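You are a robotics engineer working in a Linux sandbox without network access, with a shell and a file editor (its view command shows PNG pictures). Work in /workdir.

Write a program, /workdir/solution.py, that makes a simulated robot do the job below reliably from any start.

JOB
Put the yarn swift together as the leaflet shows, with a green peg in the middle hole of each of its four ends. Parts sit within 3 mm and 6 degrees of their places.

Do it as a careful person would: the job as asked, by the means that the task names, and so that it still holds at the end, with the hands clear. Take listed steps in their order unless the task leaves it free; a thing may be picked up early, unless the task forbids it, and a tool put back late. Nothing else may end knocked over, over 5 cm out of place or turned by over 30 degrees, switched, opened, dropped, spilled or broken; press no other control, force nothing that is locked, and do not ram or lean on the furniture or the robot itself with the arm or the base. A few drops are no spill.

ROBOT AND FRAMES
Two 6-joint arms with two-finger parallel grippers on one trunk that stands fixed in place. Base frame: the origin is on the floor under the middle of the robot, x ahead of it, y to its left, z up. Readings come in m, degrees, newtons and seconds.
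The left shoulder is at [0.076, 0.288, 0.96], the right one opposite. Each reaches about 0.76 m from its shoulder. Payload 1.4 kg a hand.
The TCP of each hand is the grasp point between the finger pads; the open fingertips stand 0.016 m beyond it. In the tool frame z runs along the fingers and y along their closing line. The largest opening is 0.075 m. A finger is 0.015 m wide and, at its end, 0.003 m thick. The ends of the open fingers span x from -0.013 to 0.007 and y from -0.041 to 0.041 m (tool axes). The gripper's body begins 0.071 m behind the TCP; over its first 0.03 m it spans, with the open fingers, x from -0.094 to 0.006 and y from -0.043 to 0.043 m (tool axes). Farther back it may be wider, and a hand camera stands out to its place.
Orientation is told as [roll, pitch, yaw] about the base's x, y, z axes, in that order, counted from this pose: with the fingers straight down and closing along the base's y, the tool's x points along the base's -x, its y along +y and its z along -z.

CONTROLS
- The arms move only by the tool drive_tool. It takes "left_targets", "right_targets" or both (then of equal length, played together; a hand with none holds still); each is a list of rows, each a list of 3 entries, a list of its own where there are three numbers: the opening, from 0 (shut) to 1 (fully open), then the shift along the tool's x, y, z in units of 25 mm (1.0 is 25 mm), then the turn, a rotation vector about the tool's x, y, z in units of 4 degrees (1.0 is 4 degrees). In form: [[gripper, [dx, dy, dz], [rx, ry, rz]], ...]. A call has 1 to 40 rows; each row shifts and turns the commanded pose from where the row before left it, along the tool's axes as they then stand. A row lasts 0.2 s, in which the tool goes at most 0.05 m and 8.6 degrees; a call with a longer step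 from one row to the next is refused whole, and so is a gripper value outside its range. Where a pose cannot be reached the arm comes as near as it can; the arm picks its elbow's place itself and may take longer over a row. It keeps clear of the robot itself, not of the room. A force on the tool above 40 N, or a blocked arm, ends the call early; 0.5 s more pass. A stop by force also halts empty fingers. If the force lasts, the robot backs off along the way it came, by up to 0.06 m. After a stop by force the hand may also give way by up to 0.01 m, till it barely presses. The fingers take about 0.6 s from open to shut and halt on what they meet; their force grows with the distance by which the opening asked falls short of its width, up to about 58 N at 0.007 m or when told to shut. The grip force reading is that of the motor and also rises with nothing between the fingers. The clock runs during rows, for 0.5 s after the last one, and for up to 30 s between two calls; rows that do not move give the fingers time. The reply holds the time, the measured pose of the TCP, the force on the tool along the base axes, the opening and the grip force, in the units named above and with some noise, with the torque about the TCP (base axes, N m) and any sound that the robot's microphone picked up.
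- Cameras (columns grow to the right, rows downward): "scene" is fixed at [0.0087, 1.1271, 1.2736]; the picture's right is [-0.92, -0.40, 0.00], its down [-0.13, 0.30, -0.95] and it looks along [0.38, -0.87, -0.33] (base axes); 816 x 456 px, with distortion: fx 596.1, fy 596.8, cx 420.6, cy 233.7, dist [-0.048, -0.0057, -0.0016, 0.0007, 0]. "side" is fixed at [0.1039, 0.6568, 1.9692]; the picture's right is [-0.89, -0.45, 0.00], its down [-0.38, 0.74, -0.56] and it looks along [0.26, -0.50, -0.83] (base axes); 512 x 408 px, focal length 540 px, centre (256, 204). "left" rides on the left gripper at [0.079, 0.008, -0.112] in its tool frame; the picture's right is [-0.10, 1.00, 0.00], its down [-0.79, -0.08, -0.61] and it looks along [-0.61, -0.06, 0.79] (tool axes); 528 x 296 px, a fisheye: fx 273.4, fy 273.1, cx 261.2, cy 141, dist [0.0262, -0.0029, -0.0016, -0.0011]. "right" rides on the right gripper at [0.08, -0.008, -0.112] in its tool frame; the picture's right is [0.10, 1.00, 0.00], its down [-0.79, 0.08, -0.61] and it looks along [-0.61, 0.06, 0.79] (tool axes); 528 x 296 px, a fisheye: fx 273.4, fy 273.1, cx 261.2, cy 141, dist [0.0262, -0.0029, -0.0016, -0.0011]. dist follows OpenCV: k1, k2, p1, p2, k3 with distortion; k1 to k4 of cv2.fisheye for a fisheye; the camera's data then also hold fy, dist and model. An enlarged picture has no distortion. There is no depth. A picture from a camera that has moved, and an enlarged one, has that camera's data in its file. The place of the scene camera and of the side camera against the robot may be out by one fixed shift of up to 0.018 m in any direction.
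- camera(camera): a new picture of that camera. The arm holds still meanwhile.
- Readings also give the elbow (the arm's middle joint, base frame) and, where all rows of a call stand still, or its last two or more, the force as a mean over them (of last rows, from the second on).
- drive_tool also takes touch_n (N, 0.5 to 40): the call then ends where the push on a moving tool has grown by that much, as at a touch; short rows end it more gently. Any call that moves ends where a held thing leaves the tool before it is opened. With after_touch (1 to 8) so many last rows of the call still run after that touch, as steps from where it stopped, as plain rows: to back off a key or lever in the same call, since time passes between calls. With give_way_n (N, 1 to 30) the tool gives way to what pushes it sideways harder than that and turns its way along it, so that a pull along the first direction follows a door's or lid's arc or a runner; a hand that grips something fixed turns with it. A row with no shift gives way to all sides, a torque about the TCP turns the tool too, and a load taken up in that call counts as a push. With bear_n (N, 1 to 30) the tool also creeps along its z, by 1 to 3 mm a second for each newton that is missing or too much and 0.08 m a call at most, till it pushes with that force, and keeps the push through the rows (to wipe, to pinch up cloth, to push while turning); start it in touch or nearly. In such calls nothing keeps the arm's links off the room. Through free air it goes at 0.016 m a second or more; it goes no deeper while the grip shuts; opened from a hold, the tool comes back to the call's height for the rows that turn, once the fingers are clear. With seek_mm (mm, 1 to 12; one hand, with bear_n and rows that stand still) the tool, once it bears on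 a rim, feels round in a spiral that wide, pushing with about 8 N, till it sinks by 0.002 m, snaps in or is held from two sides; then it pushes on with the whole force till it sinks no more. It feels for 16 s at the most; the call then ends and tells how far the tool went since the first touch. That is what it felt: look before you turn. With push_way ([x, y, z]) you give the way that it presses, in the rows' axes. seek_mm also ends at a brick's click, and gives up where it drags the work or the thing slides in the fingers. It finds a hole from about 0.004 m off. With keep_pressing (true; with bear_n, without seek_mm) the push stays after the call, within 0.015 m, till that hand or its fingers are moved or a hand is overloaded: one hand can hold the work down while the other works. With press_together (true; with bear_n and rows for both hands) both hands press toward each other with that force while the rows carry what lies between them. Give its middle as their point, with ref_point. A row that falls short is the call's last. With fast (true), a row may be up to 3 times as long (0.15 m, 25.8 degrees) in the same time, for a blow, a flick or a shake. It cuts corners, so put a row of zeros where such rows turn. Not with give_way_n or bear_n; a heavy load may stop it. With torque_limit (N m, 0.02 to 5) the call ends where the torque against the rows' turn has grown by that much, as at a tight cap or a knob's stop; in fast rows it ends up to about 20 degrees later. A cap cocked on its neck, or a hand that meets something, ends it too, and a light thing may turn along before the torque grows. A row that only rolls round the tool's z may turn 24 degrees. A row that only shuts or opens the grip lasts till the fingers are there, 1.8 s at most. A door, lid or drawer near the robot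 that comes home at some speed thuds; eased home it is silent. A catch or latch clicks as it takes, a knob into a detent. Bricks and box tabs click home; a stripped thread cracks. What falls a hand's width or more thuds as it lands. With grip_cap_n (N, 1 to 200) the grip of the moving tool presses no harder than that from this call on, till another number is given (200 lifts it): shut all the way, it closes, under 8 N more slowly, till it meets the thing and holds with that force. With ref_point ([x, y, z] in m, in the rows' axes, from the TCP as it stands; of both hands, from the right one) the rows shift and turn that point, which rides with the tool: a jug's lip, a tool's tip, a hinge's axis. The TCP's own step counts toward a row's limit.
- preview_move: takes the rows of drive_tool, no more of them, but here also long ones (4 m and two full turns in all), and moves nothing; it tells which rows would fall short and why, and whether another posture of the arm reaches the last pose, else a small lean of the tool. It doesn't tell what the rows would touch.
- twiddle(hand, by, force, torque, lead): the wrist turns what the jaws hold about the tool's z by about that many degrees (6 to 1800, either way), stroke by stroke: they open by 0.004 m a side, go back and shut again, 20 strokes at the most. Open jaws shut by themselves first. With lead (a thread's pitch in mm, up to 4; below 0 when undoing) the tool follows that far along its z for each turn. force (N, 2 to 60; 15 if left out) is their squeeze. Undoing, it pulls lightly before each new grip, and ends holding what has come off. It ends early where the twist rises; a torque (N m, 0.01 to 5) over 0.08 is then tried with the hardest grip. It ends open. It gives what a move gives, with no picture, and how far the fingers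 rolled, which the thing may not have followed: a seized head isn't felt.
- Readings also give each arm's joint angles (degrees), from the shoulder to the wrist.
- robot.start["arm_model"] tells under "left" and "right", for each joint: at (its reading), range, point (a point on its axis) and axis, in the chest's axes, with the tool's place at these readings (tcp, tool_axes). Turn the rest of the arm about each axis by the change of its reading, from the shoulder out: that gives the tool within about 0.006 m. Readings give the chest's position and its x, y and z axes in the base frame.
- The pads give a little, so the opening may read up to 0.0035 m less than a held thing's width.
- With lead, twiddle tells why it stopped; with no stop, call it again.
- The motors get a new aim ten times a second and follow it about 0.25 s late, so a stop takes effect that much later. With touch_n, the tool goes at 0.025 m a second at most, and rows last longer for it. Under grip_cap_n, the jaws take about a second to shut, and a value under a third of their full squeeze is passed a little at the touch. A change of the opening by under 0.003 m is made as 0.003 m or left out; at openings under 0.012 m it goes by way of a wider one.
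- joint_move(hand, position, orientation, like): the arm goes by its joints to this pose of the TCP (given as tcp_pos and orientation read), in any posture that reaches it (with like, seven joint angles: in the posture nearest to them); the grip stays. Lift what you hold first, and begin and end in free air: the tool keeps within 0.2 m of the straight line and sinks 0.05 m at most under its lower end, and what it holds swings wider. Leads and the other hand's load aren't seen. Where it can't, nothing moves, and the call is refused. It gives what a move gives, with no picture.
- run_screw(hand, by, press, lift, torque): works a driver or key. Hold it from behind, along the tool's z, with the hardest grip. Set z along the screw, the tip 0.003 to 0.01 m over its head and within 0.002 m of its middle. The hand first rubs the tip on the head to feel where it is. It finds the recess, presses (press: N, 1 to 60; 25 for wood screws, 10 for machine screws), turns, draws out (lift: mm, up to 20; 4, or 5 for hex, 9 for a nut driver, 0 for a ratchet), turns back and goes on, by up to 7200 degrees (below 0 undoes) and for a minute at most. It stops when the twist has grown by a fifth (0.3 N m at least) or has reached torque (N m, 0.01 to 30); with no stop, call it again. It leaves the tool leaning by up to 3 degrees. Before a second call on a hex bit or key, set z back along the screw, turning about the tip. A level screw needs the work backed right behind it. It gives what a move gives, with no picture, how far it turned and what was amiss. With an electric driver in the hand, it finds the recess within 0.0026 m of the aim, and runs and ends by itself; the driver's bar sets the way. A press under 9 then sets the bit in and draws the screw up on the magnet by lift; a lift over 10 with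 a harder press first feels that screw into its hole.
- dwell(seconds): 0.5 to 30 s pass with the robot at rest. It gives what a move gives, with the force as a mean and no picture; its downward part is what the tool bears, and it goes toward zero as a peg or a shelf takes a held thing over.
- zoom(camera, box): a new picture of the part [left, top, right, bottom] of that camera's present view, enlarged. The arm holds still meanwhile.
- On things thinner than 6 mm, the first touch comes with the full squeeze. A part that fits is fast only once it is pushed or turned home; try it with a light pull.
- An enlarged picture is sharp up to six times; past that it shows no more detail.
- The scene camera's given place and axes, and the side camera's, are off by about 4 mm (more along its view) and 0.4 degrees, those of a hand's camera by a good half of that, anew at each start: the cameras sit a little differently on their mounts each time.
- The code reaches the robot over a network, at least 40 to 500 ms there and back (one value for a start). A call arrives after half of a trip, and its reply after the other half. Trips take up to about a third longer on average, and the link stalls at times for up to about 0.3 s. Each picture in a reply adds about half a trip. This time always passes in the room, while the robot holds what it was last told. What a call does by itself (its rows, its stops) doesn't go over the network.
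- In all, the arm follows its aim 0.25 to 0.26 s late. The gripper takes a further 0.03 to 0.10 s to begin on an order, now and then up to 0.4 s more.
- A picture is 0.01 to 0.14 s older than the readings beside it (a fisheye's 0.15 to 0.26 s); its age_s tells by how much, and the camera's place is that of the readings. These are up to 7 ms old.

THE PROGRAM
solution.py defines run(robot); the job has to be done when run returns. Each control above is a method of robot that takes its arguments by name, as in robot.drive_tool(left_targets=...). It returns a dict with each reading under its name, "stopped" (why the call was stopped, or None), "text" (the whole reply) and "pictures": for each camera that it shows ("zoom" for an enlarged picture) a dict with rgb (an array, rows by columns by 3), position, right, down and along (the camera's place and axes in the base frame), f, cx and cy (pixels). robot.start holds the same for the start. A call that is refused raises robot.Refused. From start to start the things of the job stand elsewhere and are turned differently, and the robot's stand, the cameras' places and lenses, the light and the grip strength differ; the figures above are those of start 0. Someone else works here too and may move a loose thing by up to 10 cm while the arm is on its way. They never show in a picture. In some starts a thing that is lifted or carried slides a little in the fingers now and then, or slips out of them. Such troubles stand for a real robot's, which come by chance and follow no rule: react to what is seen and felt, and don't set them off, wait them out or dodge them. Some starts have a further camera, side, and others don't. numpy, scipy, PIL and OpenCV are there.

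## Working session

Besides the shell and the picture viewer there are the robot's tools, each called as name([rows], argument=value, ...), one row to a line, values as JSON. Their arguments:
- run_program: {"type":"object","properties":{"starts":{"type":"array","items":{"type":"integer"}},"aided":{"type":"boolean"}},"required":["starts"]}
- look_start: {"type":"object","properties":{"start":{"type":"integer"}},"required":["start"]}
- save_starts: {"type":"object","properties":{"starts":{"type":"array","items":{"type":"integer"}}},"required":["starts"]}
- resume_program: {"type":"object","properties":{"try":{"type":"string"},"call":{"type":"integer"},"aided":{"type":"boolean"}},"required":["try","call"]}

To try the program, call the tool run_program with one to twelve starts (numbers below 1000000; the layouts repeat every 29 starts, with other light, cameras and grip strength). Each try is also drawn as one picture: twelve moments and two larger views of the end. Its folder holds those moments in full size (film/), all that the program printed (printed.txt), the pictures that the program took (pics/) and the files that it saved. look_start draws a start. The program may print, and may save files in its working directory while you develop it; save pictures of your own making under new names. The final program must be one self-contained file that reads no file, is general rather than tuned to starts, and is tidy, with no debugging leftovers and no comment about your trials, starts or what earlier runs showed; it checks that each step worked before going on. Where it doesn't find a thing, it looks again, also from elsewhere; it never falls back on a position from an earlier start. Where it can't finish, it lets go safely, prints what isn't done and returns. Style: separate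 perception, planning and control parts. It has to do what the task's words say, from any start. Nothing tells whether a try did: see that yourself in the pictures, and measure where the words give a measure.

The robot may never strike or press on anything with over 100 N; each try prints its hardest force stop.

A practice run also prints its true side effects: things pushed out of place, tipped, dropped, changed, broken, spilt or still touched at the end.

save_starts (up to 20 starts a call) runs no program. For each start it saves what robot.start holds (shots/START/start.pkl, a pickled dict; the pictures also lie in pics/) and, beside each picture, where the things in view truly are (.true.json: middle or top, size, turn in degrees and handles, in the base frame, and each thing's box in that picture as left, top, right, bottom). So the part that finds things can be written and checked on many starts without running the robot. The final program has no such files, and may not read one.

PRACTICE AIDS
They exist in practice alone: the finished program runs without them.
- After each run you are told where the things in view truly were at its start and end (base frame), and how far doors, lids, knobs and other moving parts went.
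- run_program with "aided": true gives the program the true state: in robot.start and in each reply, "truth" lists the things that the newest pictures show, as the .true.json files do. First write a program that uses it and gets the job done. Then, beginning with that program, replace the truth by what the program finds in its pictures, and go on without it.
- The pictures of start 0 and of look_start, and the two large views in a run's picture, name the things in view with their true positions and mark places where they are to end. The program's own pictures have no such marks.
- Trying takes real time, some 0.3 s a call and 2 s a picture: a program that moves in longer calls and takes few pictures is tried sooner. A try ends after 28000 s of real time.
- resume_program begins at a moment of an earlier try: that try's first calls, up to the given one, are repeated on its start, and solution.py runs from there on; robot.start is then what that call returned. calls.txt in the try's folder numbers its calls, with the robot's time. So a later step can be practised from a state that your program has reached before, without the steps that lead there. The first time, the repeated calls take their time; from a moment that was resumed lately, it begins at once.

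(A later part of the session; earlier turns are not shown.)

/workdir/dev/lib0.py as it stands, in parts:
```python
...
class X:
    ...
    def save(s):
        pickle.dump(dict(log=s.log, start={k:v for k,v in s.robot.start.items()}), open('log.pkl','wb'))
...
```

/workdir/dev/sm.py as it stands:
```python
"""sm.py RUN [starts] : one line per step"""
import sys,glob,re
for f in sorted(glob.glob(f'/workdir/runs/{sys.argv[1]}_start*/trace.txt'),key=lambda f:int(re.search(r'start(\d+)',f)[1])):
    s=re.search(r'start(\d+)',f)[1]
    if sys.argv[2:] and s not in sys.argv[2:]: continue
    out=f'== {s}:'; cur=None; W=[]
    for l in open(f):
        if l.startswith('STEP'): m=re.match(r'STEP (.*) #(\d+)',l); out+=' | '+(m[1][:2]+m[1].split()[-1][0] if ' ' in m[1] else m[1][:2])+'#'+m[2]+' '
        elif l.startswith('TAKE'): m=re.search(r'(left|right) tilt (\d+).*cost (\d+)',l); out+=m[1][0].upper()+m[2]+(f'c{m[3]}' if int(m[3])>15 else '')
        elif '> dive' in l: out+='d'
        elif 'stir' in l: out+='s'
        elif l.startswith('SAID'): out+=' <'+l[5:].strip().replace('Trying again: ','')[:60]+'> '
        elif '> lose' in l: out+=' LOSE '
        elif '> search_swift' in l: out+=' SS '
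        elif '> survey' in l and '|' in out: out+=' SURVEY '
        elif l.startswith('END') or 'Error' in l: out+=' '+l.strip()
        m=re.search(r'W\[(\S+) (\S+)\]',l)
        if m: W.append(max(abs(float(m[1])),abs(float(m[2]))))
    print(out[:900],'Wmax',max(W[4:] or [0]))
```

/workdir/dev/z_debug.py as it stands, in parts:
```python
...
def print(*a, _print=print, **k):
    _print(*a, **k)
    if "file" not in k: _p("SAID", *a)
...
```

```bash
cd /workdir && cat src/d_control.py; cp -r src bak/src_20
```

```text
# ======================================================================================
# Control
# ======================================================================================

ROW_SHIFT, ROW_TURN, ROWS_PER_CALL = 0.025, 4.0, 40
LARGEST_LAG = spread(20, 25, 4, 4)
WIDE_VIEW = np.radians([-41, -31, 41, 31])


class Mishap(Exception):
    """A step went wrong in a way that calls for a fresh look and another go."""


class SwiftLost(Mishap):
    """The swift is not where it was last seen."""


class Hand:
    """One arm with its gripper and camera; all poses are true ones, as far as they are known."""

    def __init__(self, robot, side):
        self.robot, self.side, self.arm = robot, side, ArmModel(side)
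        self._note(robot.start)
        shot = robot.start["pictures"][side]
        self.focal, self.centre, self.size = shot["f"], (shot["cx"], shot["cy"]), shot["rgb"].shape[1::-1]
        self.mount = self.told_mount = inverse(self.read) @ camera_pose(shot)
        self.aim, self.order = self.read, min(1.0, self.opening / FULL_OPENING)
        self.lag, self.trail, self.gains = np.zeros(6), np.zeros(6), None

    def _note(self, reply):
        angles = reply[f"{self.side}_orientation"]
        self.read = rigid(Rotation.from_euler("xyz", angles, degrees=True).as_matrix() @ FINGERS_DOWN,
                          reply[f"{self.side}_tcp_pos"])
        self.opening = reply[f"{self.side}_gripper_width"]

    @property
    def pose(self):
        return self.arm.true_pose(self.read)

    @property
    def eye(self):
        return (self.pose @ self.mount)[:3, 3]

    @property
    def strain(self):
        """By how much a push or the arm's weight keeps the reading from the aim, beyond the joints' play."""
        return sway_between(self.read, forward(self.side, joints_of(self.side, self.aim)[0] - self.trail))

    @property
    def bears_down(self):
        return self.strain[2] < -0.0045

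    def _drive(self, aims):
        """Sends the commanded pose through the aims; returns whether the arm could reach them all."""
        aims = [self.aim, *aims, aims[-1]]
        steps = [untwist(inverse(first) @ second) for first, second in zip(aims, aims[1:])]
        rows = [[self.order, (step[:3] / ROW_SHIFT).tolist(), (np.degrees(step[3:]) / ROW_TURN).tolist()]
                for step in steps]
        for step in np.diff(joints_of(self.side, np.array(aims))[0], axis=0):
            self.trail = np.clip(self.trail + step, -JOINT_PLAY, JOINT_PLAY)
        reached = True
        for first in range(0, len(rows), ROWS_PER_CALL):
            reply = self.robot.drive_tool(**{f"{self.side}_targets": rows[first:first + ROWS_PER_CALL]})
            self._note(reply)
            if reply["stopped"]:
                self.aim = self.read
                raise Mishap(f"the {self.side} hand was stopped ({reply['stopped']})")
            reached &= "out of reach" not in reply["text"]
        reached &= np.all(abs(sway_between(self.read, aims[-1])) < LARGEST_LAG)
        self.aim = aims[-1] if reached else self.read
        return reached

    def _glide(self, waypoints, pace):
        """Rows' aims through the waypoints, easing in and out of each leg.

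        The arm strays from its readings where the joints' errors change quickly, so it goes slowly there.
        """
        aims, start, shares = [], self.aim, np.linspace(0, 1, 9)
        for end in waypoints:
            poses = blend(self.side, start, end, shares)
            joints, errors = joints_of(self.side, np.array(poses))[0], [self.arm.joint_errors(pose) for pose in poses]
            steps = np.c_[np.array([apart(*pair) for pair in zip(poses, poses[1:])]) / (pace, 4),
                          np.diff(joints, axis=0) / 4.5, np.diff(errors, axis=0) / 0.6]
            rows = np.r_[0, np.cumsum(abs(steps).max(axis=1))]
            count = int(np.ceil(rows[-1] - 0.01))
            eased = rows[-1] * (1 - np.cos(np.pi * np.arange(1, count) / max(count, 1))) / 2
            aims += blend(self.side, start, end, np.interp(eased, rows, shares)) + [end] * (count > 0)
            start = end
        return aims or [start]

    def move(self, *waypoints, pace=0.025):
        """Goes through free air; returns whether it has come near the last waypoint."""
        for path in (waypoints, waypoints[-1:]):
            if self._drive(self._glide([self.arm.read_pose(pose) for pose in path], pace)):
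                break
        return apart(self.pose, waypoints[-1])[0] < 0.03

    def nudge(self, goal, pace=0.008, touching=False):
        """Goes to a pose nearby, making up for the arm's sag and for the play of joints that turn back."""
        start = joints_of(self.side, self.aim)[0] - self.trail
        if not touching:
            self.lag = np.clip(self.strain, -spread(8, 8, 3, 3), spread(8, 15, 3, 3))
        goal = self.arm.read_pose(goal)
        end = joints_of(self.side, swayed(goal[:3, 3], self.lag) @ goal)[0]
        trail = np.where(abs(end - start) > JOINT_PLAY / 4, np.sign(end - start) * JOINT_PLAY, self.trail)
        self._drive(self._glide([forward(self.side, joints + trail) for joints in (start, end)], pace))

    def give(self, point):
        """The motion by which the soft arm yields to one newton that pushes up at the point."""
        joints, tip = joints_of(self.side, self.read)[0], self.pose[:3, 3]
        slopes = np.array([sway_between(self.read, forward(self.side, joints + 0.01 * step)) for step in np.eye(6)])
        slopes /= np.radians(0.01)
        return slopes.T @ (slopes @ np.r_[UP, np.cross(point - tip, UP)] / JOINT_STIFFNESS)

    def press(self, point, force):
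        """Pushes straight down at the point with about this force, and lets up again."""
        low = swayed(self.aim[:3, 3], -force * self.give(point)) @ self.aim
        self._drive(blend(self.side, self.aim, low, [0.2, 0.4, 0.6, 0.8, 1, 1, 1, 0.6, 0.3, 0]))

    def stir(self, radius):
        """Circles sideways about the present aim, to free a part that rests on a rim."""
        angles = np.radians(np.arange(0, 481, 40))
        self._drive([shift(radius * np.cos(angle), radius * np.sin(angle)) @ self.aim for angle in angles] + [self.aim])

    def set_opening(self, opening):
        self.order = opening / FULL_OPENING
        self._drive([self.aim] * 3)

    def wait(self, seconds):
        self._note(self.robot.dwell(seconds=seconds))

    def view_of(self, points):
        """The angles, left, top, right and bottom, within which the camera sees the points."""
        local = carry(inverse(self.pose @ self.mount), points)
        angles = unit(local[:, :2]) * np.arctan2(np.hypot(local[:, 0], local[:, 1]), local[:, 2])[:, None]
        return np.r_[angles.min(axis=0) - 0.05, angles.max(axis=0) + 0.05]

    def picture(self, reckoning, view):
        box = np.clip(view * self.focal + np.tile(self.centre, 2), 0, np.tile(self.size, 2))
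        shot = self.robot.zoom(camera=self.side, box=[int(edge) for edge in box])["pictures"]["zoom"]
        self.read = camera_pose(shot) @ inverse(self.told_mount)
        picture = Picture(shot, self.mount, *reckoning.expect(self.arm, self.read), self.opening, self.gains)
        self.gains = picture.gains
        return picture

    def recentre(self, offset):
        """Takes in that the camera shows the middle of the jaws this far along the tool's y."""
        self.mount = shift(y=-offset) @ self.mount
        self.arm.errors[self.arm.TOOL] += (0, 1000 * offset, 0)
```

run_program(starts=[208,209,210,211,212,213,214,215,216,217,218,219], aided=true)

```text
start 208: the program ran to its end; ended at 767 s after 439 calls; force stops 0; side effects: none; picture: runs/067_start208/film.png
truly, at the start (base frame, m): swift base middle [0.483, -0.217, 0.77], turned -175.0 degrees; dark cross foot middle [0.481, 0.141, 0.763], turned -7.0 degrees; bearing disc middle [0.76, -0.444, 0.746], turned 76.0 degrees; swift arm middle [0.491, 0.221, 0.763], turned -7.0 degrees; swift arm middle [0.5, 0.3, 0.763], turned -7.0 degrees; green yarn peg middle [0.396, -0.332, 0.798], turned -93.0 degrees; green yarn peg middle [0.39, -0.432, 0.798], turned -93.0 degrees; green yarn peg middle [0.496, -0.338, 0.798], turned -93.0 degrees; green yarn peg middle [0.49, -0.437, 0.798], turned -93.0 degrees; swift bar board middle [0.491, 0.221, 0.747], turned -97.0 degrees; swift peg board middle [0.492, -0.398, 0.752], turned -93.0 degrees
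truly, at the end (base frame, m): swift base middle [0.43, -0.06, 0.77], turned -165.0 degrees; dark cross foot middle [0.43, -0.06, 0.749], turned -75.0 degrees; bearing disc middle [0.43, -0.06, 0.764], turned 135.0 degrees; swift arm middle [0.43, -0.06, 0.779], turned 14.0 degrees; swift arm middle [0.43, -0.06, 0.779], turned -76.0 degrees; green yarn peg middle [0.404, 0.041, 0.822], turned -50.0 degrees; green yarn peg middle [0.328, -0.086, 0.822], turned -34.0 degrees; green yarn peg middle [0.532, -0.034, 0.822], turned -66.0 degrees; green yarn peg middle [0.456, -0.162, 0.822], turned -49.0 degrees; swift peg board middle [0.491, -0.398, 0.752], turned -93.0 degrees; swift bar board middle [0.491, 0.221, 0.747], turned -97.0 degrees
truly, parts that move: closet door slides from 0 (shut) to 880 (open) mm: 880 at the start, 880 to 880 on the way, 880 at the end
The yarn swift is together.

start 209: the program ran to its end; ended at 626 s after 397 calls; force stops 0; side effects: none; picture: runs/067_start209/film.png
truly, at the start (base frame, m): swift base middle [0.49, 0.051, 0.77], turned -37.0 degrees; dark cross foot middle [0.444, 0.331, 0.763], turned -11.0 degrees; bearing disc middle [0.582, -0.154, 0.752], turned -4.0 degrees; swift arm middle [0.458, 0.409, 0.763], turned -11.0 degrees; swift arm middle [0.473, 0.488, 0.763], turned -11.0 degrees; green yarn peg middle [0.344, -0.16, 0.798], turned -90.0 degrees; green yarn peg middle [0.345, -0.26, 0.798], turned -90.0 degrees; green yarn peg middle [0.444, -0.159, 0.798], turned -90.0 degrees; green yarn peg middle [0.445, -0.259, 0.798], turned -90.0 degrees; closet door middle [0.327, -0.616, 1.056], slid to 0.88 (shut 0.0, open 0.88); swift bar board middle [0.458, 0.409, 0.747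], turned -101.0 degrees; swift peg board middle [0.445, -0.219, 0.752], turned -90.0 degrees
truly, at the end (base frame, m): swift base middle [0.392, 0.058, 0.77], turned 1.0 degrees; dark cross foot middle [0.392, 0.058, 0.749], turned -89.0 degrees; bearing disc middle [0.392, 0.058, 0.764], turned 68.0 degrees; swift arm middle [0.393, 0.058, 0.779], turned 1.0 degrees; swift arm middle [0.393, 0.058, 0.779], turned -89.0 degrees; green yarn peg middle [0.391, 0.163, 0.822], turned -62.0 degrees; green yarn peg middle [0.497, 0.06, 0.822], turned 13.0 degrees; green yarn peg middle [0.288, 0.056, 0.822], turned -42.0 degrees; green yarn peg middle [0.395, -0.047, 0.822], turned -73.0 degrees; closet door middle [0.327, -0.616, 1.056], slid to 0.88 (shut 0.0, open 0.88); swift bar board middle [0.458, 0.409, 0.747], turned -101.0 degrees; swift peg board middle [0.443, -0.219, 0.752], turned -90.0 degrees
truly, parts that move: closet door slides from 0 (shut) to 880 (open) mm: 880 at the start, 880 to 880 on the way, 880 at the end
The yarn swift is together.

start 210: the program ran to its end; ended at 747 s after 390 calls; force stops 0; side effects: none; picture: runs/067_start210/film.png
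truly, at the start (base frame, m): swift base middle [0.494, 0.075, 0.77], turned 46.0 degrees; dark cross foot middle [0.4, 0.28, 0.763], turned 5.0 degrees; bearing disc middle [0.521, -0.293, 0.752], turned 179.0 degrees; swift arm middle [0.393, 0.36, 0.763], turned 5.0 degrees; swift arm middle [0.385, 0.44, 0.763], turned 5.0 degrees; green yarn peg middle [0.315, -0.208, 0.798], turned -87.0 degrees; green yarn peg middle [0.32, -0.308, 0.798], turned -87.0 degrees; green yarn peg middle [0.415, -0.203, 0.798], turned -87.0 degrees; green yarn peg middle [0.42, -0.303, 0.798], turned -87.0 degrees; swift peg board middle [0.418, -0.263, 0.752], turned -87.0 degrees; swift bar board middle [0.393, 0.36, 0.747], turned -85.0 degrees; yarn swift leaflet middle [0.723, 0.026, 0.873], turned -87.0 degrees
truly, at the end (base frame, m): swift base middle [0.36, 0.005, 0.77], turned 60.0 degrees; dark cross foot middle [0.36, 0.005, 0.749], turned -30.0 degrees; bearing disc middle [0.36, 0.005, 0.764], turned 150.0 degrees; swift arm middle [0.359, 0.005, 0.779], turned -121.0 degrees; swift arm middle [0.36, 0.005, 0.779], turned -30.0 degrees; green yarn peg middle [0.269, 0.058, 0.822], turned 2.0 degrees; green yarn peg middle [0.45, -0.048, 0.822], turned -10.0 degrees; green yarn peg middle [0.413, 0.095, 0.822], turned -58.0 degrees; green yarn peg middle [0.306, -0.085, 0.822], turned -24.0 degrees; swift bar board middle [0.393, 0.36, 0.747], turned -85.0 degrees; closet door middle [0.277, -0.666, 1.056], slid to 0.88 (shut 0.0, open 0.88); swift peg board middle [0.416, -0.264, 0.752], turned -87.0 degrees
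truly, parts that move: closet door slides from 0 (shut) to 880 (open) mm: 880 at the start, 880 to 880 on the way, 880 at the end
The yarn swift is together.

start 211: the program ran to its end; ended at 523 s after 355 calls; force stops 0; side effects: none; picture: runs/067_start211/film.png
truly, at the start (base frame, m): swift base middle [0.379, 0.008, 0.77], turned 123.0 degrees; dark cross foot middle [0.405, 0.315, 0.763], turned -7.0 degrees; bearing disc middle [0.521, -0.159, 0.752], turned 141.0 degrees; swift arm middle [0.415, 0.395, 0.763], turned -7.0 degrees; swift arm middle [0.424, 0.474, 0.763], turned -7.0 degrees; green yarn peg middle [0.312, -0.198, 0.798], turned -95.0 degrees; green yarn peg middle [0.303, -0.297, 0.798], turned -95.0 degrees; green yarn peg middle [0.411, -0.207, 0.798], turned -95.0 degrees; green yarn peg middle [0.402, -0.306, 0.798], turned -95.0 degrees; swift peg board middle [0.406, -0.266, 0.752], turned -95.0 degrees; swift bar board middle [0.415, 0.395, 0.747], turned -97.0 degrees; yarn swift leaflet middle [0.775, -0.077, 0.873], turned -78.0 degrees
truly, at the end (base frame, m): swift base middle [0.378, 0.008, 0.77], turned 123.0 degrees; dark cross foot middle [0.378, 0.009, 0.749], turned 33.0 degrees; bearing disc middle [0.378, 0.008, 0.764], turned -142.0 degrees; swift arm middle [0.378, 0.009, 0.779], turned -58.0 degrees; swift arm middle [0.378, 0.009, 0.779], turned 32.0 degrees; green yarn peg middle [0.322, 0.097, 0.822], turned -48.0 degrees; green yarn peg middle [0.434, -0.08, 0.822], turned -140.0 degrees; green yarn peg middle [0.467, 0.065, 0.822], turned -62.0 degrees; green yarn peg middle [0.289, -0.046, 0.822], turned -49.0 degrees; swift peg board middle [0.404, -0.267, 0.752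], turned -95.0 degrees; swift bar board middle [0.415, 0.395, 0.747], turned -97.0 degrees; closet door middle [0.277, -0.666, 1.056], slid to 0.88 (shut 0.0, open 0.88)
truly, parts that move: closet door slides from 0 (shut) to 880 (open) mm: 880 at the start, 880 to 880 on the way, 880 at the end
The yarn swift is together.

start 212: the program ran to its end; ended at 725 s after 444 calls; force stops 0; side effects: none; picture: runs/067_start212/film.png
truly, at the start (base frame, m): swift base middle [0.408, -0.045, 0.77], turned 162.0 degrees; dark cross foot middle [0.454, 0.302, 0.763], turned 2.0 degrees; bearing disc middle [0.612, -0.124, 0.749], turned -95.0 degrees; swift arm middle [0.452, 0.382, 0.763], turned 2.0 degrees; swift arm middle [0.449, 0.462, 0.763], turned 2.0 degrees; green yarn peg middle [0.378, -0.213, 0.798], turned -88.0 degrees; green yarn peg middle [0.38, -0.313, 0.798], turned -88.0 degrees; green yarn peg middle [0.478, -0.21, 0.798], turned -88.0 degrees; green yarn peg middle [0.48, -0.31, 0.798], turned -88.0 degrees; swift peg board middle [0.479, -0.27, 0.752], turned -88.0 degrees; swift bar board middle [0.452, 0.382, 0.747], turned -88.0 degrees
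truly, at the end (base frame, m): swift base middle [0.424, 0.008, 0.77], turned 105.0 degrees; dark cross foot middle [0.424, 0.008, 0.749], turned 15.0 degrees; bearing disc middle [0.424, 0.008, 0.764], turned -49.0 degrees; swift arm middle [0.424, 0.007, 0.779], turned -75.0 degrees; swift arm middle [0.424, 0.007, 0.779], turned 15.0 degrees; green yarn peg middle [0.526, 0.034, 0.822], turned -27.0 degrees; green yarn peg middle [0.451, -0.094, 0.822], turned -56.0 degrees; green yarn peg middle [0.397, 0.109, 0.822], turned -57.0 degrees; green yarn peg middle [0.322, -0.02, 0.822], turned -12.0 degrees; closet door middle [0.327, -0.666, 1.056], slid to 0.88 (shut 0.0, open 0.88); swift bar board middle [0.452, 0.382, 0.747], turned -88.0 degrees; swift peg board middle [0.478, -0.271, 0.752], turned -88.0 degrees
truly, parts that move: closet door slides from 0 (shut) to 880 (open) mm: 880 at the start, 880 to 880 on the way, 880 at the end
Trying again: the left hand was stopped (stopped in row 9 (left hand): the held thing left the tool; the commanded pose is now the measured one).
The yarn swift is together.

start 213: the program ran to its end; ended at 552 s after 347 calls; force stops 0; side effects: none; picture: runs/067_start213/film.png
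truly, at the start (base frame, m): swift base middle [0.35, -0.062, 0.77], turned -98.0 degrees; dark cross foot middle [0.388, 0.149, 0.763], turned 1.0 degrees; bearing disc middle [0.538, -0.352, 0.752], turned 51.0 degrees; swift arm middle [0.387, 0.229, 0.763], turned 1.0 degrees; swift arm middle [0.386, 0.309, 0.763], turned 1.0 degrees; green yarn peg middle [0.32, -0.353, 0.798], turned -85.0 degrees; green yarn peg middle [0.329, -0.452, 0.798], turned -85.0 degrees; green yarn peg middle [0.419, -0.344, 0.798], turned -85.0 degrees; green yarn peg middle [0.428, -0.443, 0.798], turned -85.0 degrees; swift bar board middle [0.387, 0.229, 0.747], turned -89.0 degrees; closet door middle [0.277, -0.816, 1.056], slid to 0.88 (shut 0.0, open 0.88); swift peg board middle [0.425, -0.404, 0.752], turned -85.0 degrees
truly, at the end (base frame, m): swift base middle [0.35, -0.063, 0.77], turned -98.0 degrees; dark cross foot middle [0.35, -0.063, 0.749], turned -8.0 degrees; bearing disc middle [0.349, -0.063, 0.764], turned 117.0 degrees; swift arm middle [0.35, -0.063, 0.779], turned -97.0 degrees; swift arm middle [0.35, -0.063, 0.779], turned -7.0 degrees; green yarn peg middle [0.246, -0.051, 0.822], turned -79.0 degrees; green yarn peg middle [0.337, -0.168, 0.822], turned -34.0 degrees; green yarn peg middle [0.363, 0.041, 0.822], turned -35.0 degrees; green yarn peg middle [0.454, -0.075, 0.822], turned -32.0 degrees; swift bar board middle [0.387, 0.229, 0.747], turned -89.0 degrees; swift peg board middle [0.423, -0.403, 0.752], turned -85.0 degrees
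truly, parts that move: closet door slides from 0 (shut) to 880 (open) mm: 880 at the start, 880 to 880 on the way, 880 at the end
The yarn swift is together.

start 214: the program ran to its end; ended at 772 s after 491 calls; force stops 0; side effects: none; picture: runs/067_start214/film.png
truly, at the start (base frame, m): swift base middle [0.575, -0.043, 0.77], turned -118.0 degrees; dark cross foot middle [0.569, 0.204, 0.763], turned 4.0 degrees; bearing disc middle [0.775, -0.391, 0.746], turned 41.0 degrees; swift arm middle [0.563, 0.283, 0.763], turned 4.0 degrees; swift arm middle [0.558, 0.363, 0.763], turned 4.0 degrees; green yarn peg middle [0.442, -0.311, 0.798], turned -92.0 degrees; green yarn peg middle [0.439, -0.411, 0.798], turned -92.0 degrees; green yarn peg middle [0.542, -0.315, 0.798], turned -92.0 degrees; green yarn peg middle [0.539, -0.415, 0.798], turned -92.0 degrees; closet door middle [0.427, -0.766, 1.056], slid to 0.88 (shut 0.0, open 0.88); swift bar board middle [0.563, 0.283, 0.747], turned -86.0 degrees; swift peg board middle [0.54, -0.375, 0.752], turned -92.0 degrees
truly, at the end (base frame, m): swift base middle [0.498, -0.047, 0.77], turned -179.0 degrees; dark cross foot middle [0.498, -0.047, 0.749], turned -89.0 degrees; bearing disc middle [0.498, -0.046, 0.764], turned 91.0 degrees; swift arm middle [0.498, -0.047, 0.779], turned 1.0 degrees; swift arm middle [0.498, -0.047, 0.779], turned -89.0 degrees; green yarn peg middle [0.497, 0.058, 0.822], turned -43.0 degrees; green yarn peg middle [0.603, -0.046, 0.822], turned -28.0 degrees; green yarn peg middle [0.393, -0.049, 0.822], turned -47.0 degrees; green yarn peg middle [0.5, -0.152, 0.822], turned -59.0 degrees; swift peg board middle [0.538, -0.374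, 0.752], turned -92.0 degrees; swift bar board middle [0.563, 0.283, 0.747], turned -86.0 degrees
truly, parts that move: closet door slides from 0 (shut) to 880 (open) mm: 880 at the start, 880 to 880 on the way, 880 at the end
Trying again: the disc is not where it was.
Trying again: the third peg is not where it was.
The yarn swift is together.

start 215: the program ran to its end; ended at 587 s after 325 calls; force stops 0; side effects: none; picture: runs/067_start215/film.png
truly, at the start (base frame, m): swift base middle [0.438, 0.037, 0.77], turned 10.0 degrees; dark cross foot middle [0.436, 0.238, 0.763], turned 0.0 degrees; bearing disc middle [0.606, -0.195, 0.752], turned 154.0 degrees; swift arm middle [0.435, 0.318, 0.763], turned 0.0 degrees; swift arm middle [0.435, 0.398, 0.763], turned 0.0 degrees; green yarn peg middle [0.355, -0.27, 0.798], turned -85.0 degrees; green yarn peg middle [0.363, -0.369, 0.798], turned -85.0 degrees; green yarn peg middle [0.455, -0.262, 0.798], turned -85.0 degrees; green yarn peg middle [0.462, -0.361, 0.798], turned -85.0 degrees; swift peg board middle [0.459, -0.321, 0.752], turned -85.0 degrees; swift bar board middle [0.435, 0.318, 0.747], turned -90.0 degrees
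truly, at the end (base frame, m): swift base middle [0.441, 0.038, 0.77], turned 10.0 degrees; dark cross foot middle [0.441, 0.038, 0.749], turned -80.0 degrees; bearing disc middle [0.441, 0.038, 0.764], turned -153.0 degrees; swift arm middle [0.441, 0.038, 0.779], turned 11.0 degrees; swift arm middle [0.442, 0.038, 0.779], turned -79.0 degrees; green yarn peg middle [0.545, 0.059, 0.822], turned 3.0 degrees; green yarn peg middle [0.461, -0.065, 0.822], turned -44.0 degrees; green yarn peg middle [0.422, 0.142, 0.822], turned -6.0 degrees; green yarn peg middle [0.338, 0.018, 0.822], turned 5.0 degrees; swift bar board middle [0.435, 0.318, 0.747], turned -90.0 degrees; swift peg board middle [0.458, -0.32, 0.752], turned -85.0 degrees; closet door middle [0.327, -0.716, 1.056], slid to 0.88 (shut 0.0, open 0.88)
truly, parts that move: closet door slides from 0 (shut) to 880 (open) mm: 880 at the start, 880 to 880 on the way, 880 at the end
The yarn swift is together.

start 216: the program ran to its end; ended at 556 s after 383 calls; force stops 0; side effects: none; picture: runs/067_start216/film.png
truly, at the start (base frame, m): swift base middle [0.446, 0.01, 0.77], turned 0.0 degrees; dark cross foot middle [0.488, 0.238, 0.763], turned 2.0 degrees; bearing disc middle [0.609, -0.168, 0.749], turned -88.0 degrees; swift arm middle [0.469, 0.337, 0.763], turned -173.0 degrees; swift arm middle [0.483, 0.398, 0.763], turned 2.0 degrees; green yarn peg middle [0.417, -0.242, 0.798], turned -93.0 degrees; green yarn peg middle [0.412, -0.342, 0.798], turned -93.0 degrees; green yarn peg middle [0.517, -0.247, 0.798], turned -93.0 degrees; green yarn peg middle [0.512, -0.347, 0.798], turned -93.0 degrees; closet door middle [0.377, -0.716, 1.056], slid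 to 0.88 (shut 0.0, open 0.88); swift bar board middle [0.486, 0.318, 0.747], turned -88.0 degrees; swift peg board middle [0.514, -0.307, 0.752], turned -93.0 degrees
truly, at the end (base frame, m): swift base middle [0.447, 0.012, 0.77], turned 0.0 degrees; dark cross foot middle [0.447, 0.012, 0.749], turned -90.0 degrees; bearing disc middle [0.447, 0.013, 0.764], turned -58.0 degrees; swift arm middle [0.447, 0.012, 0.779], turned -179.0 degrees; swift arm middle [0.447, 0.012, 0.779], turned -89.0 degrees; green yarn peg middle [0.446, 0.117, 0.822], turned -59.0 degrees; green yarn peg middle [0.551, 0.014, 0.822], turned -62.0 degrees; green yarn peg middle [0.341, 0.01, 0.822], turned -63.0 degrees; green yarn peg middle [0.448, -0.093, 0.822], turned -64.0 degrees; swift bar board middle [0.486, 0.318, 0.747], turned -88.0 degrees; swift peg board middle [0.512, -0.308, 0.752], turned -93.0 degrees; closet door middle [0.377, -0.716, 1.056], slid to 0.88 (shut 0.0, open 0.88)
truly, parts that move: closet door slides from 0 (shut) to 880 (open) mm: 880 at the start, 880 to 880 on the way, 880 at the end
Trying again: the fourth peg is not where it was.
The yarn swift is together.

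start 217: the program ran to its end; ended at 706 s after 449 calls; force stops 0; side effects: none; picture: runs/067_start217/film.png
truly, at the start (base frame, m): swift base middle [0.497, 0.041, 0.77], turned -12.0 degrees; dark cross foot middle [0.495, 0.349, 0.763], turned 2.0 degrees; bearing disc middle [0.669, -0.235, 0.752], turned -48.0 degrees; swift arm middle [0.492, 0.429, 0.763], turned 2.0 degrees; swift arm middle [0.489, 0.509, 0.763], turned 2.0 degrees; green yarn peg middle [0.41, -0.138, 0.798], turned -92.0 degrees; green yarn peg middle [0.407, -0.238, 0.798], turned -92.0 degrees; green yarn peg middle [0.51, -0.141, 0.798], turned -92.0 degrees; green yarn peg middle [0.507, -0.241, 0.798], turned -92.0 degrees; closet door middle [0.377, -0.616, 1.056], slid to 0.88 (shut 0.0, open 0.88); swift bar board middle [0.492, 0.429, 0.747], turned -88.0 degrees; swift peg board middle [0.508, -0.201, 0.752], turned -92.0 degrees
truly, at the end (base frame, m): swift base middle [0.44, 0.045, 0.77], turned -45.0 degrees; dark cross foot middle [0.439, 0.045, 0.749], turned 45.0 degrees; bearing disc middle [0.44, 0.045, 0.764], turned 58.0 degrees; swift arm middle [0.439, 0.045, 0.779], turned -45.0 degrees; swift arm middle [0.439, 0.046, 0.779], turned 45.0 degrees; green yarn peg middle [0.513, 0.12, 0.822], turned -60.0 degrees; green yarn peg middle [0.514, -0.029, 0.822], turned -74.0 degrees; green yarn peg middle [0.365, 0.119, 0.822], turned -59.0 degrees; green yarn peg middle [0.366, -0.029, 0.822], turned -31.0 degrees; closet door middle [0.377, -0.616, 1.056], slid to 0.88 (shut 0.0, open 0.88); swift bar board middle [0.492, 0.429, 0.747], turned -88.0 degrees; swift peg board middle [0.506, -0.201, 0.752], turned -92.0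 degrees
truly, parts that move: closet door slides from 0 (shut) to 880 (open) mm: 880 at the start, 880 to 880 on the way, 880 at the end
The yarn swift is together.

start 218: the program ran to its end; ended at 668 s after 298 calls; force stops 0; side effects: none; picture: runs/067_start218/film.png
truly, at the start (base frame, m): swift base middle [0.457, 0.047, 0.77], turned 34.0 degrees; dark cross foot middle [0.448, 0.243, 0.763], turned 5.0 degrees; bearing disc middle [0.66, -0.242, 0.746], turned 127.0 degrees; swift arm middle [0.417, 0.33, 0.763], turned 11.0 degrees; swift arm middle [0.433, 0.403, 0.763], turned 5.0 degrees; green yarn peg middle [0.355, -0.255, 0.798], turned -90.0 degrees; green yarn peg middle [0.355, -0.355, 0.798], turned -90.0 degrees; green yarn peg middle [0.455, -0.255, 0.798], turned -90.0 degrees; green yarn peg middle [0.455, -0.355, 0.798], turned -90.0 degrees; swift peg board middle [0.455, -0.315, 0.752], turned -90.0 degrees; swift bar board middle [0.441, 0.323, 0.747], turned -85.0 degrees
truly, at the end (base frame, m): swift base middle [0.399, -0.018, 0.77], turned 15.0 degrees; dark cross foot middle [0.399, -0.019, 0.749], turned -75.0 degrees; bearing disc middle [0.399, -0.018, 0.764], turned -168.0 degrees; swift arm middle [0.4, -0.018, 0.779], turned 15.0 degrees; swift arm middle [0.435, 0.358, 0.763], turned 24.0 degrees; green yarn peg middle [0.355, -0.255, 0.798], turned -90.0 degrees; green yarn peg middle [0.355, -0.355, 0.798], turned -90.0 degrees; green yarn peg middle [0.455, -0.255, 0.798], turned -90.0 degrees; green yarn peg middle [0.455, -0.355, 0.798], turned -90.0 degrees; swift bar board middle [0.441, 0.323, 0.747], turned -85.0 degrees; swift peg board middle [0.455, -0.315,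 0.752], turned -90.0 degrees; closet door middle [0.327, -0.716, 1.056], slid to 0.88 (shut 0.0, open 0.88)
truly, parts that move: closet door slides from 0 (shut) to 880 (open) mm: 880 at the start, 880 to 880 on the way, 880 at the end
Trying again: the left hand was stopped (stopped in row 5 (left hand): the held thing left the tool; the commanded pose is now the measured one).
Not finished: could not find the upper arm. Not in place: upper arm, first peg, second peg, third peg, fourth peg.

start 219: the program ran to its end; ended at 669 s after 561 calls; force stops 0; side effects: none; picture: runs/067_start219/film.png
truly, at the start (base frame, m): swift base middle [0.466, 0.01, 0.77], turned -158.0 degrees; dark cross foot middle [0.402, 0.288, 0.763], turned 5.0 degrees; bearing disc middle [0.549, -0.11, 0.746], turned 18.0 degrees; swift arm middle [0.503, 0.375, 0.762], turned -1.0 degrees; swift arm middle [0.389, 0.448, 0.763], turned 5.0 degrees; green yarn peg middle [0.305, -0.205, 0.798], turned -90.0 degrees; green yarn peg middle [0.305, -0.305, 0.798], turned -90.0 degrees; green yarn peg middle [0.405, -0.205, 0.798], turned -90.0 degrees; green yarn peg middle [0.405, -0.305, 0.798], turned -90.0 degrees; swift peg board middle [0.405, -0.265, 0.752], turned -90.0 degrees; swift bar board middle [0.396, 0.368, 0.747], turned -85.0 degrees
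truly, at the end (base frame, m): 
truly, parts that move: closet door slides from 0 (shut) to 880 (open) mm: 880 at the start, 880 to 880 on the way, 880 at the end
Trying again: the hand did not get to the disc.
Trying again: the hand did not get to the disc.
Trying again: the hand did not get to the disc.
Trying again: the hand did not get to the disc.
Trying again: the hand did not get to the disc.
Trying again: the hand did not get to the disc.
Trying again: the hand did not get to the disc.
Trying again: the hand did not get to the disc.
Trying again: the hand did not get to the disc.
Trying again: the hand did not get to the disc.
Trying again: the hand did not get to the disc.
Trying again: the hand did not get to the disc.
Trying again: the hand did not get to the disc.
Trying again: the hand did not get to the disc.
Not finished: the disc does not sit in its place. Not in place: lower arm, upper arm, first peg, second peg, third peg, fourth peg, disc.
```

```bash
cd /workdir && python3 dev/sm.py 067 218 219 2>&1 | head -60; ls runs/067_start218 | head -20; wc -l runs/067_start218/trace.txt runs/067_start219/trace.txt
```

```text
== 218: | ba#15 R15 | crf#34 L25d | di#62  LOSE R35R15c20d | loa#117 L15ds | upa#152 L15 <the left hand was stopped (stopped in row 5 (left hand): the>  LOSE  SURVEY  <Not finished: could not find the upper arm. Not in place: up>  END real 742s cpu 70s calls 298 Wmax 5.0
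== 219: | ba#12 R15 | crf#32 L15ds | di#70 R22c21 <the hand did not get to the disc.> R22c21 <the hand did not get to the disc.> R22c21 <the hand did not get to the disc.> R22c21 <the hand did not get to the disc.> R22c21 <the hand did not get to the disc.> R22c21 <the hand did not get to the disc.> R22c21 <the hand did not get to the disc.> R22c21 <the hand did not get to the disc.> R22c21 <the hand did not get to the disc.> R22c21 <the hand did not get to the disc.> R22c21 <the hand did not get to the disc.> R22c21 <the hand did not get to the disc.> R22c21 <the hand did not get to the disc.> R22c21 <the hand did not get to the disc.>  <Not finished: the disc does not sit in its place. Not in pla>  END real 1435s cpu 70s calls 561 Wmax 3.0
calls.txt
film
film.png
pics
printed.txt
rec.pkl
solution.py
trace.txt
  258 runs/067_start218/trace.txt
  572 runs/067_start219/trace.txt
  830 total
```

View /workdir/runs/067_start218/film.png

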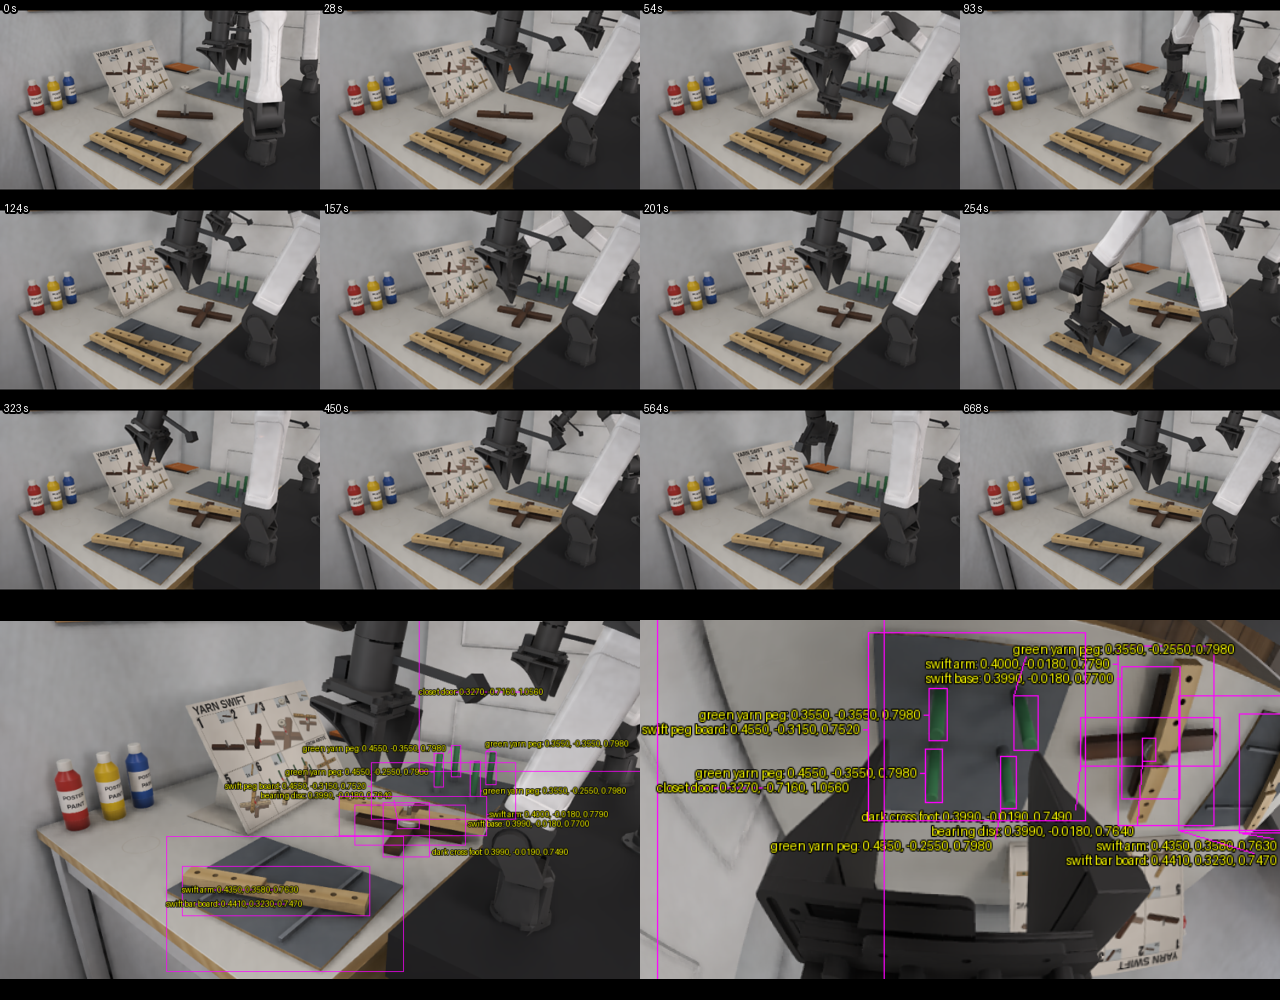

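```bash
cd /workdir && ls runs/067_start218/film; grep -n "" runs/067_start218/trace.txt | sed -n 135,185p | cut -c1-260; sed -n 150,175p runs/067_start218/calls.txt | cut -c1-200
```

```text
00_0s.png
01_28s.png
02_54s.png
03_93s.png
04_124s.png
05_157s.png
06_201s.png
07_254s.png
08_323s.png
09_450s.png
10_564s.png
11_668s.png
135:     nudge err[1.1 -0.1 2.6] lag[3.0 -2.2 4.6] F[-1 -0 1] w33.5
136:  #140 l ft99 lo96 W[2 2] h28.8 m[0.7 -0.6] l0.3 t0.1 hand[0.4 -0.1 -4.2][-0.1 3.4 -0.1]
137:     nudge err[1.0 -1.2 4.8] lag[3.0 -2.2 4.6] F[0 -1 2] w33.5
138:  #142 l ft99 lo96 W[1 1] h28.9 m[0.7 -0.6] l0.4 t0.1 hand[0.4 -0.1 -4.2][-0.1 3.4 -0.1]
139:     nudge err[0.6 -0.9 4.2] lag[3.0 -2.2 4.6] F[-1 3 -1] w33.5
140:    stir 2.5
141:  #145 l ft99 lo96 W[1 1] h25.3 m[-1.2 0.9] l0.6 t0.1 hand[0.3 -0.1 -4.2][-0.0 3.4 -0.1]
142:     nudge err[0.1 0.8 2.0] lag[3.0 -2.2 4.6] F[-1 1 -1] w33.5
143:  #147 l ft99 lo97 W[2 2] h22.5 m[-0.5 0.5] l0.4 t0.0 hand[0.3 -0.1 -4.2][-0.1 3.4 -0.1]
144:   > sink
145:     nudge err[0.3 0.3 1.2] lag[3.0 -2.2 4.6] F[1 -2 -0] w33.5
146:  #149 l ba99 ft99 lo98 W[3 2] h1.5 m[-0.3 -0.1] l0.2 t0.0 hand[0.3 -0.1 -4.2][-0.1 3.4 -0.1]
147:   > let_go
148:     jaw 52 -> 52.3
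149:  #152 l ba96 ft99 lo99 di98 W[3 1] h0.6 m[-0.6 -0.0] l0.3 t0.1
150:STEP upper arm #152 seat [0.401 -0.017 0.780] yaw 105 errors [0.1 0.1 -0.1 0.7 -0.4 -3.4][4 1 1] [-0.1 0.2 0.3 0.4 -0.7 -0.9][6 -0 3]
151:TAKE upper arm #152 t=243.9 left tilt 15 x-48 spins 0 180 cost 2 at [0.436 0.405 0.763]
152:     jaw 52 -> 52.3
153:  #155 l up99 W[2 3] grasp[-0.6 -2.3 69.2][0.2 -0.2 0.1]
154:     nudge err[0.3 0.8 1.1] lag[0.5 0.6 0.9] F[0 1 2] w52.3
155:  #157 l up99 W[2 3] grasp[0.3 1.1 26.8][-0.5 -0.1 -0.3]
156:     nudge err[-0.2 0.3 -0.1] lag[0.8 -0.6 -0.1] F[-0 -0 1] w52.3
157:  #159 l up99 W[3 2] grasp[-0.9 1.9 0.1][0.3 0.1 0.3]
158:     jaw 0 -> 33.5
159:  #162 l up99 W[2 4] h18.7 m[68.5 418.1] l1.4 t80.0
160:   !! 163 stopped in row 5 (left hand): the held thing left the tool; the commanded pose is now the measured one
161:SAID Trying again: the left hand was stopped (stopped in row 5 (left hand): the held thing left the tool; the commanded pose is now the measured one).
162:   > recover
163:   > lose upper arm [428.2 401.9 833.2]
164:     jaw 52 -> 51.9
165:   > search upper arm
166:  #167 l 
167:      
168:  #169 l 
169:      
170:  #171 l 
171:      
172:   > survey
173:  #174 r ba95 p198 p299 p398 p499 ft81 lo99 di99 W[2 1]
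174:      
175:  #177 l ba96 ft99 lo99 di99 W[3 2]
176:      
177:  #180 r ba78 p497 ft98 lo96 di97 W[3 1]
178:      
179:  #183 l ba95 ft97 lo99 di99 W[3 1]
180:      
181:  #186 r ba99 p198 p498 ft87 lo99 W[1 1]
182:      
183:  #189 l ba99 lo99 W[2 2]
184:      
185:  #192 r 
150 242.0 s drive_tool
151 243.9 s drive_tool
152 244.1 s zoom
153 245.9 s drive_tool
154 250.9 s drive_tool
155 251.1 s zoom
156 253.6 s drive_tool
157 253.8 s zoom
158 256.0 s drive_tool
159 256.2 s zoom
160 258.1 s drive_tool
161 260.2 s drive_tool
162 260.4 s zoom
163 262.1 s drive_tool
164 264.0 s drive_tool
165 265.9 s drive_tool
166 269.1 s drive_tool
167 269.3 s zoom
168 274.4 s drive_tool
169 274.6 s zoom
170 282.4 s drive_tool
171 282.6 s zoom
172 287.0 s drive_tool
173 289.0 s drive_tool
174 289.2 s zoom
175 292.1 s drive_tool
```

```bash
cd /workdir && grep -n "" runs/067_start219/trace.txt | sed -n 60,120p | cut -c1-260
```

```text
60:  #64 l ft93 ba92 W[-2 -3] h5.3 m[-0.2 -0.2] l0.7 t0.4
61:     nudge err[0.2 -0.0 3.3] lag[3.1 -2.9 3.2] F[-1 1 0] w33.3
62:    press 4
63:  #67 l ft99 ba91 W[-2 -3] h-0.1 m[-0.1 -0.4] l0.1 t0.1
64:   > let_go
65:     jaw 52 -> 52.3
66:  #70 l ft99 ba86 h-0.2 m[0.1 -0.1] l0.2 t0.0
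67:STEP disc #70 seat [0.343 0.017 0.764] yaw 90 errors [0.1 -0.1 -0.0 0.3 -0.5 1.4][1 4 0] [-0.0 -0.0 0.3 1.1 -0.2 -0.8][6 -4 1]
68:TAKE disc #70 t=123.8 right tilt 22 x-6 spins 45 315 cost 21 at [0.548 -0.112 0.746]
69:     jaw 66 -> 65.5
70:  #74 r di86 grasp[1.0 -2.8 64.0][-0.4 -0.2 -0.4]
71:     nudge err[-0.4 0.1 1.0] lag[-0.5 1.2 0.6] F[-0 1 1] w65.5
72:  #76 r di73 grasp[-0.4 1.0 24.0][0.0 -0.3 0.1]
73:     nudge err[1.0 -1.2 4.7] lag[0.0 0.8 -0.7] F[-3 -1 2] w65.4
74:  #78 r di87 grasp[0.5 0.4 5.1][0.1 0.1 -0.0]
75:     nudge err[0.4 1.2 4.6] lag[-0.5 2.0 -5.5] F[-2 -2 5] w65.4
76:  #80 r di85 grasp[0.7 0.4 4.9][0.1 0.1 -0.0]
77:     nudge err[1.1 -0.0 4.4] lag[-0.4 0.9 -8.0] F[-5 -1 7] w65.4
78:  #82 r di86 grasp[0.8 0.4 4.8][0.0 0.1 -0.0]
79:     nudge err[0.8 0.5 5.1] lag[-1.0 0.2 -8.0] F[0 1 5] w65.4
80:  #84 r di88 grasp[0.5 0.3 5.0][-0.2 -0.3 0.0]
81:     nudge err[0.6 0.5 4.7] lag[-1.3 -0.5 -8.0] F[-3 -0 5] w65.4
82:  #86 r di86 grasp[0.9 0.1 4.9][-0.0 0.1 -0.0]
83:     nudge err[1.3 0.2 5.1] lag[-1.4 -1.1 -8.0] F[-2 0 4] w65.4
84:  #88 r di88 grasp[0.6 0.1 5.1][-0.2 -0.1 0.2]
85:     nudge err[0.7 0.2 5.1] lag[-2.3 -1.3 -8.0] F[-2 -1 5] w65.4
86:  #90 r di87 grasp[0.7 0.0 5.3][0.2 -0.4 0.1]
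87:     nudge err[0.7 0.6 5.3] lag[-2.7 -1.6 -8.0] F[-2 -1 3] w65.4
88:  #92 r di89 grasp[0.8 -0.1 5.3][0.1 -0.2 0.1]
89:     nudge err[1.1 0.0 5.1] lag[-2.7 -2.5 -8.0] F[-0 -0 4] w65.4
90:  #94 r di89 grasp[0.8 -0.1 5.1][-0.1 -0.2 0.1]
91:     nudge err[1.5 -0.2 4.8] lag[-3.2 -3.0 -8.0] F[-2 -0 4] w65.4
92:  #96 r di88 grasp[1.1 -0.2 5.0][-0.3 -0.3 -0.2]
93:     nudge err[1.1 0.6 4.7] lag[-4.1 -2.9 -8.0] F[-2 -1 4] w65.4
94:  #98 r di88 grasp[1.2 -0.2 5.0][-0.0 -0.1 -0.1]
95:     nudge err[2.0 0.5 5.1] lag[-4.7 -3.6 -8.0] F[0 2 4] w65.4
96:  #100 r di84 grasp[1.0 -0.5 5.3][0.1 -0.1 -0.1]
97:     nudge err[1.4 0.1 5.0] lag[-6.1 -4.3 -8.0] F[-0 1 4] w65.4
98:  #102 r di86 grasp[0.8 -0.4 5.3][-0.1 -0.3 0.3]
99:     nudge err[1.1 0.4 4.9] lag[-7.0 -4.6 -8.0] F[-3 -1 3] w65.5
100:  #104 r di85 grasp[0.9 -0.5 5.1][-0.1 -0.2 0.2]
101:     nudge err[1.3 0.5 4.8] lag[-7.4 -4.6 -8.0] F[1 1 4] w65.5
102:SAID Trying again: the hand did not get to the disc.
103:   > recover
104:TAKE disc #106 t=171.0 right tilt 22 x-6 spins 0 315 cost 21 at [0.548 -0.114 0.746]
105:     jaw 66 -> 65.5
106:  #109 r di88 grasp[1.6 -1.9 62.8][-0.2 -0.2 0.1]
107:     nudge err[-0.4 0.1 2.2] lag[-1.0 -0.2 2.0] F[0 0 -1] w65.5
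108:  #111 r di75 grasp[-1.3 -0.7 24.1][-0.2 -0.3 0.2]
109:     nudge err[0.3 -0.8 4.6] lag[-0.3 -0.3 -0.4] F[-1 -2 3] w65.5
110:  #113 r di88 grasp[-0.4 -1.1 4.9][-0.1 -0.2 -0.1]
111:     nudge err[1.6 -0.8 4.6] lag[-0.7 0.3 -5.2] F[-3 -1 3] w65.5
112:  #115 r di88 grasp[0.5 -1.4 4.9][0.1 0.0 -0.4]
113:     nudge err[1.7 -0.2 4.4] lag[-1.8 1.0 -8.0] F[-2 -1 6] w65.4
114:  #117 r di88 grasp[0.4 -1.4 4.7][-0.3 0.1 -0.3]
115:     nudge err[2.3 -0.3 5.1] lag[-3.1 0.9 -8.0] F[-0 -0 4] w65.4
116:  #119 r di93 grasp[1.1 -1.5 4.9][-0.4 -0.1 -0.0]
117:     nudge err[2.1 -0.4 5.0] lag[-5.0 1.2 -8.0] F[-1 -1 4] w65.5
118:  #121 r di91 grasp[1.3 -1.5 4.9][-0.3 -0.2 -0.0]
119:     nudge err[1.8 0.4 4.9] lag[-6.7 1.5 -8.0] F[1 -1 5] w65.5
120:  #123 r di87 grasp[1.3 -1.5 4.8][-0.5 -0.6 0.0]
```

```bash
cd /workdir && python3 - <<'E'
from PIL import Image
ims=[Image.open('runs/067_start218/film/%s'%n) for n in ('00_0s.png','07_254s.png','08_323s.png')]
print(ims[0].size)
W,H=ims[0].size
cr=[im.crop((int(W*.2),int(H*.5),int(W*.8),H)).resize((int(W*.6*1.3),int(H*.5*1.3)),Image.LANCZOS) for im in ims]
import glob
f=sorted(glob.glob('runs/067_start219/film/*'));print(f)
ims2=[Image.open(x) for x in (f[0],f[3],f[5])]
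out=Image.new('RGB',(cr[0].width*2,cr[0].height*3))
for i,c in enumerate(cr): out.paste(c,(0,i*c.height))
for i,c in enumerate(ims2): out.paste(c.resize(cr[0].size),(cr[0].width,i*cr[0].height))
out.save('dev/m1.png');print(out.size)
E
ls runs/067_start219/pics | head -50
```

```text
(640, 400)
['runs/067_start219/film/00_0s.png', 'runs/067_start219/film/01_29s.png', 'runs/067_start219/film/02_74s.png', 'runs/067_start219/film/03_100s.png', 'runs/067_start219/film/04_124s.png', 'runs/067_start219/film/05_157s.png', 'runs/067_start219/film/06_221s.png', 'runs/067_start219/film/07_274s.png', 'runs/067_start219/film/08_342s.png', 'runs/067_start219/film/09_426s.png', 'runs/067_start219/film/10_585s.png', 'runs/067_start219/film/11_669s.png']
(998, 780)
000_left.json
000_left.png
000_right.json
000_right.png
000_scene.json
000_scene.png
000_side.json
000_side.png
004_zoom.json
004_zoom.png
008_zoom.json
008_zoom.png
012_zoom.json
012_zoom.png
016_zoom.json
016_zoom.png
022_zoom.json
022_zoom.png
024_zoom.json
024_zoom.png
027_zoom.json
027_zoom.png
030_zoom.json
030_zoom.png
033_zoom.json
033_zoom.png
035_zoom.json
035_zoom.png
037_zoom.json
037_zoom.png
041_zoom.json
041_zoom.png
047_zoom.json
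047_zoom.png
049_zoom.json
049_zoom.png
052_zoom.json
052_zoom.png
055_zoom.json
055_zoom.png
058_zoom.json
058_zoom.png
060_zoom.json
060_zoom.png
062_zoom.json
062_zoom.png
065_zoom.json
065_zoom.png
067_zoom.json
067_zoom.png
```

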